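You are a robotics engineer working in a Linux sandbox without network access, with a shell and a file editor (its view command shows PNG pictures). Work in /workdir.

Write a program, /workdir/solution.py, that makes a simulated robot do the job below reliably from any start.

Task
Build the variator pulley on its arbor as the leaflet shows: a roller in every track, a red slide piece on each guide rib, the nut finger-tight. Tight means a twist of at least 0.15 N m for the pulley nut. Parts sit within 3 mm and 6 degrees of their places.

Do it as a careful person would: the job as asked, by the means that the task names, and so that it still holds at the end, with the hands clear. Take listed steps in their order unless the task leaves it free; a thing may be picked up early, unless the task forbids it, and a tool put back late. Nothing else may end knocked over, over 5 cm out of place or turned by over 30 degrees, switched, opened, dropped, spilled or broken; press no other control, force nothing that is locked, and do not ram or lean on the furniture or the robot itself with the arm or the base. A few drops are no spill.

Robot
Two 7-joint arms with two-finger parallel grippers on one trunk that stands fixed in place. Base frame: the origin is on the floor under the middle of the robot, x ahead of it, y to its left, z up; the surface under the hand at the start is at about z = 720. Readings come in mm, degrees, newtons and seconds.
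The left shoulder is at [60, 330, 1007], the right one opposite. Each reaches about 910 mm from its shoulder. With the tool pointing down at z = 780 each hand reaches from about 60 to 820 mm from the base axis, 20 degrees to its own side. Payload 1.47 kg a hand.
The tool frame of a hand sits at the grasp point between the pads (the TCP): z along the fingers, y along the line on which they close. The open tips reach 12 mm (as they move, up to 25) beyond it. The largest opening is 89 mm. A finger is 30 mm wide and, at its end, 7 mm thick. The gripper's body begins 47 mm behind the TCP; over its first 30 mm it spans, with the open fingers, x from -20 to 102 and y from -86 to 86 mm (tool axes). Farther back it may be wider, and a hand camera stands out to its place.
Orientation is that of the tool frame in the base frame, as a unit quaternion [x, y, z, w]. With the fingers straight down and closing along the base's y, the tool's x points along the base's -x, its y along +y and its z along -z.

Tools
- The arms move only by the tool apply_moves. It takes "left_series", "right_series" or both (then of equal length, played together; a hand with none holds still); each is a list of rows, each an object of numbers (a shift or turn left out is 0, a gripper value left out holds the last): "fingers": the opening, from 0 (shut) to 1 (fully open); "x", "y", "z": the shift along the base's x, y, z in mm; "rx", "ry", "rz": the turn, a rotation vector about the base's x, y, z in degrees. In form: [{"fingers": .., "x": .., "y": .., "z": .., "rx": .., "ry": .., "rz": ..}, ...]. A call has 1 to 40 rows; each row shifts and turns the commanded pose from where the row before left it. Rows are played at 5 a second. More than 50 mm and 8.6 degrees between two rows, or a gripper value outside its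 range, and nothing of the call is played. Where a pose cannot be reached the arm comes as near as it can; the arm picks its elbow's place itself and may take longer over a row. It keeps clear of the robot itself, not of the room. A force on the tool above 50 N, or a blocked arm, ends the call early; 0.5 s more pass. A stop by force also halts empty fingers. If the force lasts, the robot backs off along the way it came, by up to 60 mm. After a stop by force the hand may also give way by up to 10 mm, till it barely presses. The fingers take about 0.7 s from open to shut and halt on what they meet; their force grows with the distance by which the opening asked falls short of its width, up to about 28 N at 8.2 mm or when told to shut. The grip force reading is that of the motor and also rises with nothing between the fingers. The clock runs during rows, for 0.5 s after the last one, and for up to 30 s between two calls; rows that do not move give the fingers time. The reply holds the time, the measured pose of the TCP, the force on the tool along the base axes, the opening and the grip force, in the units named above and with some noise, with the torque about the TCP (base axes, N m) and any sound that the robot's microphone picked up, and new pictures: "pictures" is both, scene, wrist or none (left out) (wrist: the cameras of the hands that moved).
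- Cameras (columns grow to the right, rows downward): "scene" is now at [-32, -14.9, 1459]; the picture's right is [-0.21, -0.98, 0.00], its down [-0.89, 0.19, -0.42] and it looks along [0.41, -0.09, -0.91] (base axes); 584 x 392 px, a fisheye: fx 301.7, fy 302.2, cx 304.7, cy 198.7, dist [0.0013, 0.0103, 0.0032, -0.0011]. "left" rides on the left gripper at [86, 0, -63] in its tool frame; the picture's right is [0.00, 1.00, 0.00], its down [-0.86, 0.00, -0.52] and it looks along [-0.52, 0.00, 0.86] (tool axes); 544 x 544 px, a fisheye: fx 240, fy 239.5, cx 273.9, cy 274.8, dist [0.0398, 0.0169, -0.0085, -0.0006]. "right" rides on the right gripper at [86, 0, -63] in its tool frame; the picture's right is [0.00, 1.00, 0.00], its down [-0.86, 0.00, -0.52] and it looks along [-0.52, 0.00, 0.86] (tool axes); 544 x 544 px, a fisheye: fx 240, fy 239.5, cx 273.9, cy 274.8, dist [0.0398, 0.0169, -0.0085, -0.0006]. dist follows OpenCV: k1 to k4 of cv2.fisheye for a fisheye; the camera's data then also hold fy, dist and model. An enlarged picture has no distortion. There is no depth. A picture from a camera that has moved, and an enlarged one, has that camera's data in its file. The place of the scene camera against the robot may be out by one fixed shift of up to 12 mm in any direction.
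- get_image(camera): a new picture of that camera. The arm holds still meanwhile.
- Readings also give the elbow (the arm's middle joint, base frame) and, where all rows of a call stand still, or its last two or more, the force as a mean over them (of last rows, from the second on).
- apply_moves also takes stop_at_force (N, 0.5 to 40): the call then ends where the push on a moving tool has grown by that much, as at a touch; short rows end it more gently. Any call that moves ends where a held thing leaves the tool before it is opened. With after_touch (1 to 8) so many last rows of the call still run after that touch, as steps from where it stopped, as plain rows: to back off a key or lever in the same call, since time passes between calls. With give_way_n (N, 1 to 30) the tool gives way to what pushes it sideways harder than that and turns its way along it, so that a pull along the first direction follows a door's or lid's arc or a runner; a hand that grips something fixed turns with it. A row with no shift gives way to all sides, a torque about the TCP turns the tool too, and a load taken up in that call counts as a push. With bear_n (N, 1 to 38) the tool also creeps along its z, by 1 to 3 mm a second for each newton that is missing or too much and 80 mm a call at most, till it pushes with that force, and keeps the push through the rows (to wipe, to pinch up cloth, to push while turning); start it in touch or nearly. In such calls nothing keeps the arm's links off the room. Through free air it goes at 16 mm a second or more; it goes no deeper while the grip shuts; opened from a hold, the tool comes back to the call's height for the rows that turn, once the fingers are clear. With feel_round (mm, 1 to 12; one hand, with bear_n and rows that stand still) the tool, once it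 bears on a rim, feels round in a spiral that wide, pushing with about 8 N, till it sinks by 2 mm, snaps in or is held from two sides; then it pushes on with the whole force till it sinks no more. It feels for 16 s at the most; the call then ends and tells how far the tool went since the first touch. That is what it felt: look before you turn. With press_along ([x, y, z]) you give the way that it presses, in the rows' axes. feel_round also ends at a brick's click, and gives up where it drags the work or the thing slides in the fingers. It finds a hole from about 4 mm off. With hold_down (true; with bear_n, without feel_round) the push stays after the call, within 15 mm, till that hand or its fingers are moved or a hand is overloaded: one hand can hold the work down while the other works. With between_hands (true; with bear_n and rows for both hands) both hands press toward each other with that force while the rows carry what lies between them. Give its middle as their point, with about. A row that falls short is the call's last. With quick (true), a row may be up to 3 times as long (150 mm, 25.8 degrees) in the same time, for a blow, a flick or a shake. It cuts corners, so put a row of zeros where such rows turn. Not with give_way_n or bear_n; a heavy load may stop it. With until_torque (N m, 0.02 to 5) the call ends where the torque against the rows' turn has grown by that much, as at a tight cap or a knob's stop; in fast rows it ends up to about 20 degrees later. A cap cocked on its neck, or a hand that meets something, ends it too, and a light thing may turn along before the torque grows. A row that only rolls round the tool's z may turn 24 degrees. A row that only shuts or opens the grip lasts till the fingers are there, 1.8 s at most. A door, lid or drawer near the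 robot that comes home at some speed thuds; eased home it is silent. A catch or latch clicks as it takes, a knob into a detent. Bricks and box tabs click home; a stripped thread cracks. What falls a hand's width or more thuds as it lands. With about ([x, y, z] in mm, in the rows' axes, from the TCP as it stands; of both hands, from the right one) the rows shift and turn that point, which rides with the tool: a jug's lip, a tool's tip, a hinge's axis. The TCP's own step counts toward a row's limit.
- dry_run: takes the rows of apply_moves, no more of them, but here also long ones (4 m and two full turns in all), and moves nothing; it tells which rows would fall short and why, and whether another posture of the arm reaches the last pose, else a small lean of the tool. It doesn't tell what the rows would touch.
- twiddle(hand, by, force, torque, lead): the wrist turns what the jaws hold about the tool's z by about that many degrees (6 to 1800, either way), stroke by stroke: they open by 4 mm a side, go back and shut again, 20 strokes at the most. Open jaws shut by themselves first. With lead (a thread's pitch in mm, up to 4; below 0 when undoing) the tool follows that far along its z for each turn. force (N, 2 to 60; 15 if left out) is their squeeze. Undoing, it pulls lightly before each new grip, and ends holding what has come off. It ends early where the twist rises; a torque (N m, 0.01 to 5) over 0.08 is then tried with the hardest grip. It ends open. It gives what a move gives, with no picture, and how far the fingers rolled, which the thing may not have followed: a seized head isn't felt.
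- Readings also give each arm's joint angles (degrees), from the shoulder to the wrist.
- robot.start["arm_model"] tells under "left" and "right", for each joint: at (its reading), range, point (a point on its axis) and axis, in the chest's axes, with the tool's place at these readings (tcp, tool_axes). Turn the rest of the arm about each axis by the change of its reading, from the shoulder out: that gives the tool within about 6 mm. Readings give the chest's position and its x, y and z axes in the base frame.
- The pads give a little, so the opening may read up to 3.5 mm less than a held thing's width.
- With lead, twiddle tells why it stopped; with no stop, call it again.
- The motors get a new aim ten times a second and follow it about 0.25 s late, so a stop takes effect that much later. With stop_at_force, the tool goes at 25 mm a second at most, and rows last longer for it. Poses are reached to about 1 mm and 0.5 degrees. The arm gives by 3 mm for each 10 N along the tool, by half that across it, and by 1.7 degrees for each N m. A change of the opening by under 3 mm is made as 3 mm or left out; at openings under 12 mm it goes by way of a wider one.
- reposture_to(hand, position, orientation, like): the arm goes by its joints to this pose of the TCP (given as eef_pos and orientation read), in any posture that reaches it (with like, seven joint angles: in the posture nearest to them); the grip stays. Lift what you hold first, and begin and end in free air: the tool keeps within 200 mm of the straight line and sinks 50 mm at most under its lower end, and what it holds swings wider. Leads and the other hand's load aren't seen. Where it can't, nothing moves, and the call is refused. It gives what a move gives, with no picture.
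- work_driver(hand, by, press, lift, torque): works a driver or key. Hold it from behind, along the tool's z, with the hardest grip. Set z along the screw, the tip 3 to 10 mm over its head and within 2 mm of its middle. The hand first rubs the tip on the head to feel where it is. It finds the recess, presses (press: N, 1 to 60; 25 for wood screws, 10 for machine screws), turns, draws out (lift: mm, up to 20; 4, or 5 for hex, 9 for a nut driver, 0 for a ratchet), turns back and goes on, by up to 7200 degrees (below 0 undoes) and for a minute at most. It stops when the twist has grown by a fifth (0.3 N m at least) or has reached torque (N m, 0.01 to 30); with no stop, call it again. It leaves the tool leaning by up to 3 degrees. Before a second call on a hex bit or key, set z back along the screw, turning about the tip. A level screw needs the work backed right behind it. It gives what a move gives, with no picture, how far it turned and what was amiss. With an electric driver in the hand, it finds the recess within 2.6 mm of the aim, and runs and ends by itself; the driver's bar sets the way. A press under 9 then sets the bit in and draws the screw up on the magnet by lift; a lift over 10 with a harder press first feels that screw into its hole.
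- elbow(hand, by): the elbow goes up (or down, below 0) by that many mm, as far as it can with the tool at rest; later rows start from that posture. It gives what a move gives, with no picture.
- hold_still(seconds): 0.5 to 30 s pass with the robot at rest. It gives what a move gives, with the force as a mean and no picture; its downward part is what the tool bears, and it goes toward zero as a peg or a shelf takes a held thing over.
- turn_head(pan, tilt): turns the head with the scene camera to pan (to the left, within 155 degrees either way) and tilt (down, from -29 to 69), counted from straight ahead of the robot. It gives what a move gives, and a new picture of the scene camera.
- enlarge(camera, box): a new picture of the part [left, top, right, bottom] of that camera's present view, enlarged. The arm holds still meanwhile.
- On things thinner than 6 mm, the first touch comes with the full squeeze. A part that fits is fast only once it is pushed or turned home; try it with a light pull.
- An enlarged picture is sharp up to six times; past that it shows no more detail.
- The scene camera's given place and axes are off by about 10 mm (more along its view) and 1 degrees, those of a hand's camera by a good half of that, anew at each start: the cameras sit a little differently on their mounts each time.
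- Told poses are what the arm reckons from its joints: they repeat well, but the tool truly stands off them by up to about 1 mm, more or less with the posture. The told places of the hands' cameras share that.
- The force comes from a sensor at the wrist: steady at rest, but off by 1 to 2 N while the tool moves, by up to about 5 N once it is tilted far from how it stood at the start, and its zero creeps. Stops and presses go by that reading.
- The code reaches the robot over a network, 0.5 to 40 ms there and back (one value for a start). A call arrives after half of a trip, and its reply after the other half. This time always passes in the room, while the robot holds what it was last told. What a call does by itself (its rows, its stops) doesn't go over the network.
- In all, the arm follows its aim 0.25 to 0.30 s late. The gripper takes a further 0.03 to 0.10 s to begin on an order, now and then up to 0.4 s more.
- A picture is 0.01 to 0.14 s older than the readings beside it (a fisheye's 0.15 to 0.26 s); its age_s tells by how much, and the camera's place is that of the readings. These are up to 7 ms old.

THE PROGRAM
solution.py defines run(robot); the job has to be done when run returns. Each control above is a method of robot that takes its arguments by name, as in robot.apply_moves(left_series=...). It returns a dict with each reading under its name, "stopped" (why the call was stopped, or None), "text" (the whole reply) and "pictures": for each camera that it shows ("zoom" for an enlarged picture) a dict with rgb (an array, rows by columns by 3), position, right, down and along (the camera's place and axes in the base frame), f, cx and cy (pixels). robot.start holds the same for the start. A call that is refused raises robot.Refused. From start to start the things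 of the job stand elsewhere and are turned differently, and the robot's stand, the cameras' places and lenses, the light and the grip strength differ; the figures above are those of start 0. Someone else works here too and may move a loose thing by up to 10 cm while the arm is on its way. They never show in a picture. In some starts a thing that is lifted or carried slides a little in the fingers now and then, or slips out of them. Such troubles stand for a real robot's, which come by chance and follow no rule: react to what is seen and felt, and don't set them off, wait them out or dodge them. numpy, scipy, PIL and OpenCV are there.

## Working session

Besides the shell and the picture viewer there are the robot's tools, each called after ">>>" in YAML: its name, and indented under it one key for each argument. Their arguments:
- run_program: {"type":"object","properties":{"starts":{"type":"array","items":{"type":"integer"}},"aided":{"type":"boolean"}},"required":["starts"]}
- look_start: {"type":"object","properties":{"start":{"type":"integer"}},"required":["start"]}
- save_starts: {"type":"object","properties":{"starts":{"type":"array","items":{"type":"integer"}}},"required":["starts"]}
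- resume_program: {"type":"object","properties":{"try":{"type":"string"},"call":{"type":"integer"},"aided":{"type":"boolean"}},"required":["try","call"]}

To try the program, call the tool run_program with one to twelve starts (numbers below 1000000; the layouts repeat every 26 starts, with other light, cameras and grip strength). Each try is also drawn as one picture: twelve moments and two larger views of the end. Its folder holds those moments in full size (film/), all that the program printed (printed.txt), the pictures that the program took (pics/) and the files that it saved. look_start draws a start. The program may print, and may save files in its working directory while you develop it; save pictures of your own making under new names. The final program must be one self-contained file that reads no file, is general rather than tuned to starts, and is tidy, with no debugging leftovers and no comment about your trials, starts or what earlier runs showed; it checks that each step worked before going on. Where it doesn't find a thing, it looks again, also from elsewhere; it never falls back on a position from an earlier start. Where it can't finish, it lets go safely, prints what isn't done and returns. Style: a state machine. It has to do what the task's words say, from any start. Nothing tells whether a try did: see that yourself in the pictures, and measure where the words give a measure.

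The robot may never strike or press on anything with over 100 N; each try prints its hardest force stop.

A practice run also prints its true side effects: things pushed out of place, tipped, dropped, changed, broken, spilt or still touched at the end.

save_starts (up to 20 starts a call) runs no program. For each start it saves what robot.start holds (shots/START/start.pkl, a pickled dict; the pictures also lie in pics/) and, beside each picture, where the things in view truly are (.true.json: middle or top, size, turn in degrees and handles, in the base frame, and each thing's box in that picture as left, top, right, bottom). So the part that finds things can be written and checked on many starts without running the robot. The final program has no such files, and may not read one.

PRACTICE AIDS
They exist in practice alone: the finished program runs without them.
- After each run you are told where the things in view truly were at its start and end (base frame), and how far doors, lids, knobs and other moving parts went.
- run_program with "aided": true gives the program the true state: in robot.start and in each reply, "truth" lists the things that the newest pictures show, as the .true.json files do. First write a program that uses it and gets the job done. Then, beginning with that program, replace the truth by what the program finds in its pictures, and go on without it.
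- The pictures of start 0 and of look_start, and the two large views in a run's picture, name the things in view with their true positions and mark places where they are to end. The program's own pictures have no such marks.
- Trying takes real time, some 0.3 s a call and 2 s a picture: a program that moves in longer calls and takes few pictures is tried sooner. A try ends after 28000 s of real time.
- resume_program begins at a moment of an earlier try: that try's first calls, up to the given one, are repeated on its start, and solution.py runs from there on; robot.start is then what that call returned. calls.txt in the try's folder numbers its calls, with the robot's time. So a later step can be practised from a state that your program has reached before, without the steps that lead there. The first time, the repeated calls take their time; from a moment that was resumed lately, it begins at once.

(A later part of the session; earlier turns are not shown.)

```bash
cd /workdir && cat dev/src/20_view.py dev/src/30_arm.py dev/rec.py dev/exp_geo.py dev/build.py
```

```text
# ---------------------------------------------------------------- pictures

def told_pose(picture):
    pose = shift(picture["position"])
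    pose[:3, :3] = Rotation.from_matrix(np.stack([picture[k] for k in ("right", "down", "along")], 1)).as_matrix()
    return pose


def fisheye_pixels(lens, local):
    off_axis = np.maximum(np.hypot(local[:, 0], local[:, 1]), 1e-9)
    theta = np.arctan2(off_axis, local[:, 2])
    bent = theta * (1 + sum(k * theta ** (2 * i + 2) for i, k in enumerate(lens["dist"])))
    return local[:, :2] * (bent / off_axis)[:, None] * [lens["f"], lens["fy"]] + [lens["cx"], lens["cy"]]


def sample(image, pixels):
    """Bilinear values of an image at an array of pixels of shape (rows, columns, 2)."""
    return cv2.remap(image, pixels.astype(np.float32), None, cv2.INTER_LINEAR)


class View:
    """An enlarged picture with its pinhole camera, and the tool pose and opening of its hand."""

    def __init__(self, picture, mount_error):
        self.rgb = np.ascontiguousarray(picture["rgb"])
        self.f, self.centre = picture["f"], np.array([picture["cx"], picture["cy"]])
        self.told = told_pose(picture)
        self.pose = self.told @ mount_error
        self.tool = self.opening = None
        self.gradients = {}

    def project(self, points):
        local = place(inverse(self.pose), points)
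        return self.centre + self.f * local[..., :2] / np.maximum(local[..., 2:], 1.0)

    def inside(self, pixels, margin=2.0):
        return ((pixels >= margin) & (pixels <= np.subtract(self.rgb.shape[1::-1], 1 + margin))).all(-1)

    def rays(self, pixels):
        flat = (np.asarray(pixels, float) - self.centre) / self.f
        return unit(np.concatenate([flat, np.ones_like(flat[..., :1])], -1) @ self.pose[:3, :3].T)

    def on_level(self, pixels, z):
        """Where the pixels' rays reach the height z."""
        rays, eye = self.rays(pixels), origin(self.pose)
        return eye + rays * (z - eye[2]) / np.minimum(rays[..., 2:], -1e-3)

    def scale(self, point):
        """Pixels to the mm at a point."""
        return self.f / max(place(inverse(self.pose), point)[2], 1.0)

    def gradient(self, blur):
        """The colour gradients along columns and rows, in units of the picture's own grain."""
        if blur not in self.gradients:
            smooth = cv2.GaussianBlur(np.log(self.rgb.astype(np.float32) + 30), (0, 0), blur)
            dx, dy = (cv2.Sobel(smooth, cv2.CV_32F, *order) / 8 for order in ((1, 0), (0, 1)))
            grain = max(float(np.median(np.sqrt((dx ** 2 + dy ** 2).sum(2)))), 0.004 / blur)
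            self.gradients[blur] = dx / grain, dy / grain
        return self.gradients[blur]

    def contrast(self, pixels, normals, offsets, blur):
        """How strong an edge across the normals is at each offset from the pixels."""
        spots = pixels[:, None] + offsets[:, None] * normals[:, None]
        dx, dy = (sample(g, spots) for g in self.gradient(blur))
        nx, ny = (normals[:, k, None, None].astype(np.float32) for k in range(2))
        across = np.sqrt(((dx * nx + dy * ny) ** 2).sum(2))
        along = np.sqrt(((dx * ny - dy * nx) ** 2).sum(2))
        return across, np.maximum(across - 1.5 * along, 0)


def visible_edges(shape, pose, view, screens, step):
    """Edge points of the shape that the view shows (shape frame), their pixels and pixel normals."""
    eye = origin(view.pose)
    points, directions = shape.edges(place(inverse(pose), eye), step)
    world = place(pose, points)
    pixels = view.project(world)
    seen = view.inside(pixels, 3)
    for screen, screen_pose in screens:
        back = inverse(screen_pose)
        seen[seen] = ~screen.hides(place(back, eye), place(back, world[seen]))
    along = view.project(world + 0.1 * directions @ pose[:3, :3].T) - pixels
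    seen &= np.linalg.norm(along, axis=1) > 0.025 * view.scale(origin(pose))
    return points[seen], pixels[seen], unit(along[seen, ::-1] * [1, -1])


def edge_peaks(view, pixels, normals, reach, blur, keep=4):
    """Offsets and strengths (0 to 1) of the strongest edges within reach along each normal."""
    spacing = max(0.5, blur / 2)
    count = math.ceil(reach / spacing) + 1
    offsets = np.arange(-count, count + 1) * spacing
    across, aligned = view.contrast(pixels, normals, offsets, blur)
    before, here, after = across[:, :-2], across[:, 1:-1], across[:, 2:]
    strength = np.where((here > before) & (here >= after), aligned[:, 1:-1] ** 2, 0)
    strength = strength / (strength + 12)
    found = offsets[1:-1] + spacing * np.clip(0.5 * (before - after) / np.minimum(before - 2 * here + after, -1e-6), -1, 1)
    best = np.argsort(-strength, 1)[:, :keep]
    return np.take_along_axis(found, best, 1), np.take_along_axis(strength, best, 1)


def soft_match(offsets, strengths, moved, spread):
    """For edge points moved along their normals: how far the likeliest edges lie, and how sure that is."""
    gaps = offsets - moved[:, None]
    weights = strengths * np.exp(-0.5 * (gaps / spread) ** 2)
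    total = weights.sum(1)
    return (weights * gaps).sum(1) / (total + 1e-9), total / (total + 0.3), weights.max(1)


def fit(shape, pose, views, screens=(), reach=3.0, loose=(5, 5, 5, 20, 20, 20), points=260):
    """Fits the shape's edges to the pictures. Returns the pose and the share of edges that were found.

    reach is how far the edges may lie from where they are expected, and loose how far the pose may
    be off, along and about the base axes. screens are the (shape, pose) pairs that may be in the way.
    """
    start, stiffness = pose, 1 / np.square(np.maximum(loose, 1e-3))
    step = max(0.7, 14 * shape.radius / points)
    score = 0.0
    while True:
        lines, middle = [], origin(pose)
        for view in views:
            scale = view.scale(middle)
            fine = max(1.5 / scale, 0.2)
            spread = max(reach / 2, fine) * scale
            local, pixels, normals = visible_edges(shape, pose, view, [*screens, *hand_screens(view)], step)
            if len(local) > 5:
                blur = 1.3 if spread < 6 else 2.6
                lines.append((view, scale, spread, local, pixels, normals,
                              *edge_peaks(view, pixels, normals, 2.5 * spread, blur)))
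        if not lines:
            return pose, 0.0
        for narrow in (1.0, 1.0, 0.8, 0.65):
            drift = np.r_[origin(pose) - origin(start), rotation_vector(pose @ inverse(start))]
            matrix, pull, found = np.diag(stiffness), -stiffness * drift, []
            for view, scale, spread, local, pixels, normals, offsets, strengths in lines:
                world = place(pose, local)
                now = view.project(world)
                gap, sure, best = soft_match(offsets, strengths, ((now - pixels) * normals).sum(1), spread * narrow)
                depth = (world - origin(view.pose)) @ view.pose[:3, 2]
                slope = np.c_[view.f * normals, -((now - view.centre) * normals).sum(1)] @ view.pose[:3, :3].T
                slope /= depth[:, None]
                rows = np.c_[slope, np.radians(np.cross(world - origin(pose), slope))]
                weighted = rows * (sure / (2 * spread) ** 2)[:, None]
                matrix, pull = matrix + weighted.T @ rows, pull + weighted.T @ gap
                found.append(best)
            change = np.linalg.solve(matrix, pull)
            pose = shift(change[:3]) @ turn_about(origin(pose), change[3:]) @ pose
        score = float(np.concatenate(found).mean())
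        if reach < 0.3:
            return pose, score
        reach *= 0.55
# ---------------------------------------------------------------- arms

FULL_OPENING = 88.8
ROW_SHIFT, ROW_TURN = 45.0, 8.0
UPRIGHT_POSTURE = np.array([0.0, -8.0, 0.0, 126.0, 0.0, 62.0, 0.0])


class Trouble(Exception):
    """A step did not go as planned; the state machine takes a fresh look."""


def waypoints(start, goal, winding=0, step=ROW_SHIFT):
    """Poses one row apart from start to goal; winding adds whole turns to the spin."""
    (spin0, lean0), (spin1, lean1) = spin_and_lean(start), spin_and_lean(goal)
    spin = wrap(spin1 - spin0) + 360 * winding
    swing = abs(spin) + np.linalg.norm(lean1 - lean0)
    count = max(1, math.ceil(distance(start, goal) / step), math.ceil(swing / ROW_TURN))
    return [tool_pose(origin(start) + t * (origin(goal) - origin(start)), spin0 + t * spin,
                      lean0 + t * (lean1 - lean0)) for t in np.arange(1, count + 1) / count]


class Arm:
    """One arm: its readings, a model of its joints, and its moves."""

    def __init__(self, robot, name):
        self.robot, self.name = robot, name
        model = robot.start["arm_model"][name]
        chest = np.array(robot.start["chest position"])
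        self.rest = np.array(model["at"])
        self.limits = np.array(model["range"])
        self.pivots, self.axes = np.array(model["point"]) + chest, unit(model["axis"])
        self.rest_pose = shift(np.array(model["tcp"]) + chest)
        self.rest_pose[:3, :3] = Rotation.from_matrix(np.transpose(model["tool_axes"])).as_matrix()
        self.shoulder = self.pivots[0]
        self.sense = np.sign(self.axes[0, 2])
        self.lens = robot.start["pictures"][name]
        self.read(robot.start)
        self.aim = self.pose
        self.mounts = [inverse(self.pose) @ told_pose(self.lens)]
        self.mount_error = np.eye(4)

    def read(self, reply):
        name = self.name
        self.pose = shift(reply[name + "_eef_pos"])
        self.pose[:3, :3] = Rotation.from_quat(reply[name + "_orientation"]).as_matrix()
        self.joints = np.array(reply[name + "_joint angles"])
        self.force = np.array(reply[name + "_force"])
        self.torque = np.array(reply[name + "_wrist_torque"])
        self.opening = reply[name + "_grip_width"]
        self.squeeze = reply[name + "_grasp_force"]
        return reply

    def forward(self, joints):
        """The tool's pose at these joint angles, and the Jacobian."""
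        carried, pivots, axes = np.eye(4), np.empty((7, 3)), np.empty((7, 3))
        for i in range(7):
            pivots[i], axes[i] = place(carried, self.pivots[i]), carried[:3, :3] @ self.axes[i]
            joint = turn((joints[i] - self.rest[i]) * self.axes[i])
            joint[:3, 3] = self.pivots[i] - joint[:3, :3] @ self.pivots[i]
            carried = carried @ joint
        pose = carried @ self.rest_pose
        return pose, np.vstack([np.cross(axes, origin(pose) - pivots).T, 300 * axes.T])

    def follow(self, joints, poses):
        """The joint angles after following the poses with least joint motion; None where that fails."""
        joints = np.array(joints, float)
        for goal in poses:
            for _ in range(12):
                pose, jacobian = self.forward(joints)
                miss = np.r_[origin(goal) - origin(pose), 300 * np.radians(rotation_vector(goal @ inverse(pose)))]
                if np.linalg.norm(miss) < 0.7:
                    break
                joints += np.degrees(jacobian.T @ np.linalg.solve(jacobian @ jacobian.T + 25 * np.eye(6), miss))
            else:
                return None
            clear = np.minimum(joints - self.limits[:, 0], self.limits[:, 1] - joints)
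            if clear.min() < 3 or joints[3] < 26:
                return None
        return joints

    def route(self, joints, start, goals):
        """Rows' poses through the goals and the joint angles at the end, or None if out of reach."""
        poses = []
        for goal in goals:
            spin = wrap(spin_and_lean(goal)[0] - spin_and_lean(start)[0])
            for winding in (0, -np.sign(spin)):
                leg = waypoints(start, goal, winding)
                after = self.follow(joints, leg)
                if after is not None:
                    break
            else:
                return None
            poses, joints, start = poses + leg, after, goal
        return poses, joints

    def upright(self, goal):
        """The posture high over the bench, elbow up, from which the goal lies straight ahead."""
        bearing = azimuth(origin(goal) - 250 * goal[:3, 2] - self.shoulder)
        joints = UPRIGHT_POSTURE.copy()
        joints[0] = self.sense * np.clip(bearing, -60, 60)
        joints[6] = np.clip(self.sense * wrap(self.sense * joints[0] - spin_and_lean(goal)[0]), -170, 170)
        return joints

    def reposture(self, joints):
        pose = self.forward(joints)[0]
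        quaternion = Rotation.from_matrix(pose[:3, :3]).as_quat()
        try:
            self.read(self.robot.reposture_to(hand=self.name, position=origin(pose).tolist(),
                                              orientation=quaternion.tolist(), like=joints.tolist()))
        except self.robot.Refused as refusal:
            raise Trouble(f"the {self.name} arm cannot change its posture: {refusal}")
        self.aim = self.pose

    def play(self, poses, opening=None, **options):
        """Moves through the poses, a row each. Returns why it stopped early, or None."""
        for first in range(0, len(poses), 40):
            rows = []
            for pose in poses[first:first + 40]:
                step = np.r_[origin(pose) - origin(self.aim), rotation_vector(pose @ inverse(self.aim))]
                rows.append(dict(zip(("x", "y", "z", "rx", "ry", "rz"), step.round(4).tolist())))
                self.aim = pose
            if opening is not None:
                rows[0]["fingers"] = float(np.clip(opening / FULL_OPENING, 0, 1))
            reply = self.read(self.robot.apply_moves(**{self.name + "_series": rows}, **options))
            askew = np.linalg.norm(rotation_vector(self.pose @ inverse(self.aim)))
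            if reply["stopped"] or distance(self.pose, self.aim) > 4 or askew > 3:
                self.aim = self.pose
                return reply["stopped"] or "it fell short"
        return None

    def go(self, *goals, opening=None):
        """Moves through free air."""
        route = self.route(self.joints, self.aim, goals)
        if route is None:
            raise Trouble(f"the {self.name} arm has no way to {origin(goals[-1]).round()}")
        stop = self.play(route[0], opening)
        if stop:
            raise Trouble(f"the {self.name} arm stopped: {stop}")

    def feel(self, goal, force, step=2.0):
        """Moves slowly to the goal. Returns whether it met something on the way."""
        return bool(self.play(waypoints(self.aim, goal, step=step), stop_at_force=force))

    def grip(self, opening):
        self.play([self.aim], opening)

    def rest_for(self, seconds=0.5):
        self.read(self.robot.hold_still(seconds=seconds))

    def mount(self):
        """The camera's told pose in the tool frame."""
        mounts = np.array(self.mounts)
        mount = shift(mounts[:, :3, 3].mean(0))
        mount[:3, :3] = Rotation.from_matrix(mounts[:, :3, :3]).mean().as_matrix()
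        return mount

    def look(self, points, margin=0.0):
        """An enlarged picture of the points, with a margin in mm around them."""
        camera = self.pose @ self.mount() @ self.mount_error
        local = place(inverse(camera), np.reshape(points, (-1, 3)))
        pixels = fisheye_pixels(self.lens, local)
        half = np.ptp(pixels, axis=0).max() / 2 + margin * self.lens["f"] / np.linalg.norm(local, axis=1).min()
        half = np.clip(half, 44, 170)
        size = self.lens["rgb"].shape[1::-1]
        middle = np.clip((pixels.min(0) + pixels.max(0)) / 2, half, np.subtract(size, half + 1))
        frame = np.r_[middle - half, middle + half].round().astype(int).tolist()
        picture = self.robot.enlarge(camera=self.name, box=frame)["pictures"]["zoom"]
        view = View(picture, self.mount_error)
        self.mounts.append(inverse(self.pose) @ view.told)
        view.tool, view.opening = view.told @ inverse(self.mount()), self.opening
        return view
import pickle as _pickle, os as _os, time as _time
_LOG = open('log.txt', 'w')
_CALLS = open('moves.txt', 'w')
def log(*a):
    with np.printoptions(precision=2, suppress=True, linewidth=200):
        print(*a, file=_LOG, flush=True)
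def dump_view(v):
    return dict(rgb=v.rgb, f=v.f, centre=v.centre, told=v.told, pose=v.pose, tool=v.tool, opening=v.opening)
class Tap:
    def __init__(s, robot):
        s._r = robot; s.start = robot.start; s.Refused = robot.Refused; s.n = 0; s.truth = robot.start.get('truth'); s.clock = 0
    def __getattr__(s, name):
        def call(**k):
            try:
                r = getattr(s._r, name)(**k)
            except s.Refused as e:
                s.n += 1; print(s.n, name, 'REFUSED', e, file=_CALLS, flush=True); raise
            s.n += 1
            if r.get('truth'): s.truth = r['truth']
            s.clock = r.get('clock', s.clock)
            h = k.get('hand') or k.get('camera') or ('left' if 'left_series' in k else 'right' if 'right_series' in k else getattr(s, 'h', 'left'))
            s.h = h
            a = {x: y for x, y in k.items() if not x.endswith('series')}
            rows = k.get(h + '_series')
            if rows: a['rows'] = len(rows); a['sum'] = [round(sum(w.get(c, 0) for w in rows), 1) for c in ('x', 'y', 'z', 'rx', 'ry', 'rz')]; a['f'] = [round(w['fingers'] * 88.8, 1) for w in rows if 'fingers' in w]
            extra = [l for l in r['text'].split('\n') if not l.startswith(('left_', 'right_', 'clock', 'chest', 'head pan')) and 'joints allow' not in l and 'times; it has' not in l]
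            print(s.n, s.clock, name, h, a, '->', *[r.get(h + x) for x in ('_eef_pos', '_force', '_wrist_torque', '_grip_width', '_grasp_force', '_joint angles') if h + x in r], ' | '.join(extra), file=_CALLS, flush=True)
            return r
        return call
def vantage(arm, point, spin, dist, ray=22, lean=0):
    pose = tool_pose((0,0,0), spin) @ turn(lean*Y)
    d = pose[:3,:3] @ np.array([-math.sin(math.radians(ray)),0,math.cos(math.radians(ray))])
    return at(pose, np.array(point) - dist*d - pose[:3,:3] @ origin(arm.mount()))
def goto(arm, goal):
    up = at(goal, [*origin(goal)[:2], max(origin(goal)[2], 880)])
    up0 = at(arm.aim, [*origin(arm.aim)[:2], max(origin(arm.aim)[2], 880)])
    r = arm.route(arm.joints, arm.aim, [up0, up, goal])
    if r is not None and abs(r[1][2]) < 50:
        arm.go(up0, up, goal); return True
    q = arm.upright(goal); p = arm.forward(q)[0]
    if arm.route(q, p, [up, goal]) is None: log('unreachable', origin(goal)); return False
    arm.go(up0); arm.go(at(arm.aim, origin(arm.forward(arm.upright(arm.aim))[0])))
    arm.reposture(q); arm.go(up, goal); return True
def run(robot):
    robot = Tap(robot)
    L, R = Arm(robot, 'left'), Arm(robot, 'right')
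    T = {}
    for t in robot.start['truth']: T.setdefault(t['name'], []).append(t)
    D = []
    def shot(arm, tag, P, rad, spin, dist, ray=22, lean=0):
        g = vantage(arm, P, spin, dist, ray, lean)
        try:
            if not goto(arm, g): return
        except Trouble as e:
            log('TROUBLE', robot.n, e, origin(g), origin(arm.pose), arm.joints); return
        arm.rest_for(); v = arm.look([P], rad); D.append(dict(tag=tag, arm=arm.name, P=P, **dump_view(v))); log(tag, spin, lean, origin(g), origin(arm.pose), arm.joints, v.f)
    R.go(tool_pose((350,-450,1000), 150))
    C = [430, 250, 720]
    for spin, lean, d in ((120,0,230),(60,-15,250),(0,15,200),(-60,0,160),(-120,-10,300),(-120,15,200),(0,-15,170),(90,10,320)):
        shot(L, 'cal', C, d*0.42, spin, d, 12, lean)
    for w in (88.8, 50, 20):
        L.grip(w); L.rest_for()
        for sy in (-1, 1):
            v = L.look([place(L.pose, [0, sy*w/2, 0])], 30); D.append(dict(tag='finger', arm='left', **dump_view(v)))
    L.grip(88.8)
    for name, rad, dist in (('sliding pulley', 62, 190), ('ramp plate', 55, 180), ('pulley arbor', 85, 240)):
        P = T[name][0]['centre']
        for spin, ray, lean in ((135,25,0),(50,5,-5),(-40,30,10),(-130,30,25),(-130,5,-5),(90,30,25)):
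            shot(L, name, P, rad, spin, dist, ray, lean)
        if name == 'pulley arbor':
            shot(L, 'tip', np.array(P)+[0,0,35], 25, -130, 170, 30, 25)
            shot(L, 'tip', np.array(P)+[0,0,35], 25, 90, 170, 30, 25)
    L.go(at(L.aim, origin(L.aim)+[0,0,60])); L.go(at(L.aim, (400,450,1000)))
    for name, i in (('pulley nut',0),('steel sleeve',0),('roller weight',0),('slide piece',0),('slide piece',1),('pulley washer',0)):
        P = T[name][i]['centre']
        for spin, ray, lean in ((150,30,5),(90,25,15),(-100,30,25),(-100,15,0)):
            shot(R, f'{name} {i}', P, 22, spin, 175, ray, lean)
    P = np.mean([t['centre'] for t in T['pulley washer']], 0) + [-100, 0, -8]
    for spin, ray, lean in ((150,15,0),(90,15,0),(-100,20,10)):
        shot(R, 'board', P, 170, spin, 300, ray, lean)
    C = [430, -100, 720]
    for spin, lean, d in ((120,0,230),(60,-15,250),(0,15,200),(-60,0,160),(-120,-10,300),(-120,15,200),(0,-15,170),(90,10,320)):
        shot(R, 'cal', C, d*0.42, spin, d, 12, lean)
    for w in (88.8, 50, 20):
        R.grip(w); R.rest_for()
        for sy in (-1, 1):
            v = R.look([place(R.pose, [0, sy*w/2, 0])], 30); D.append(dict(tag='finger', arm='right', **dump_view(v)))
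    _pickle.dump((D, T), open('geo.pkl', 'wb'))
import glob,sys
src=[open(f).read().strip('\n') for f in sorted(glob.glob('/workdir/dev/src/*.py'))]
open('/workdir/dev/sol.py','w').write('\n\n\n'.join(src)+'\n')
src+=[open(f).read().strip('\n') for f in sys.argv[1:]]
open('/workdir/solution.py','w').write('\n\n\n'.join(src)+'\n')
```

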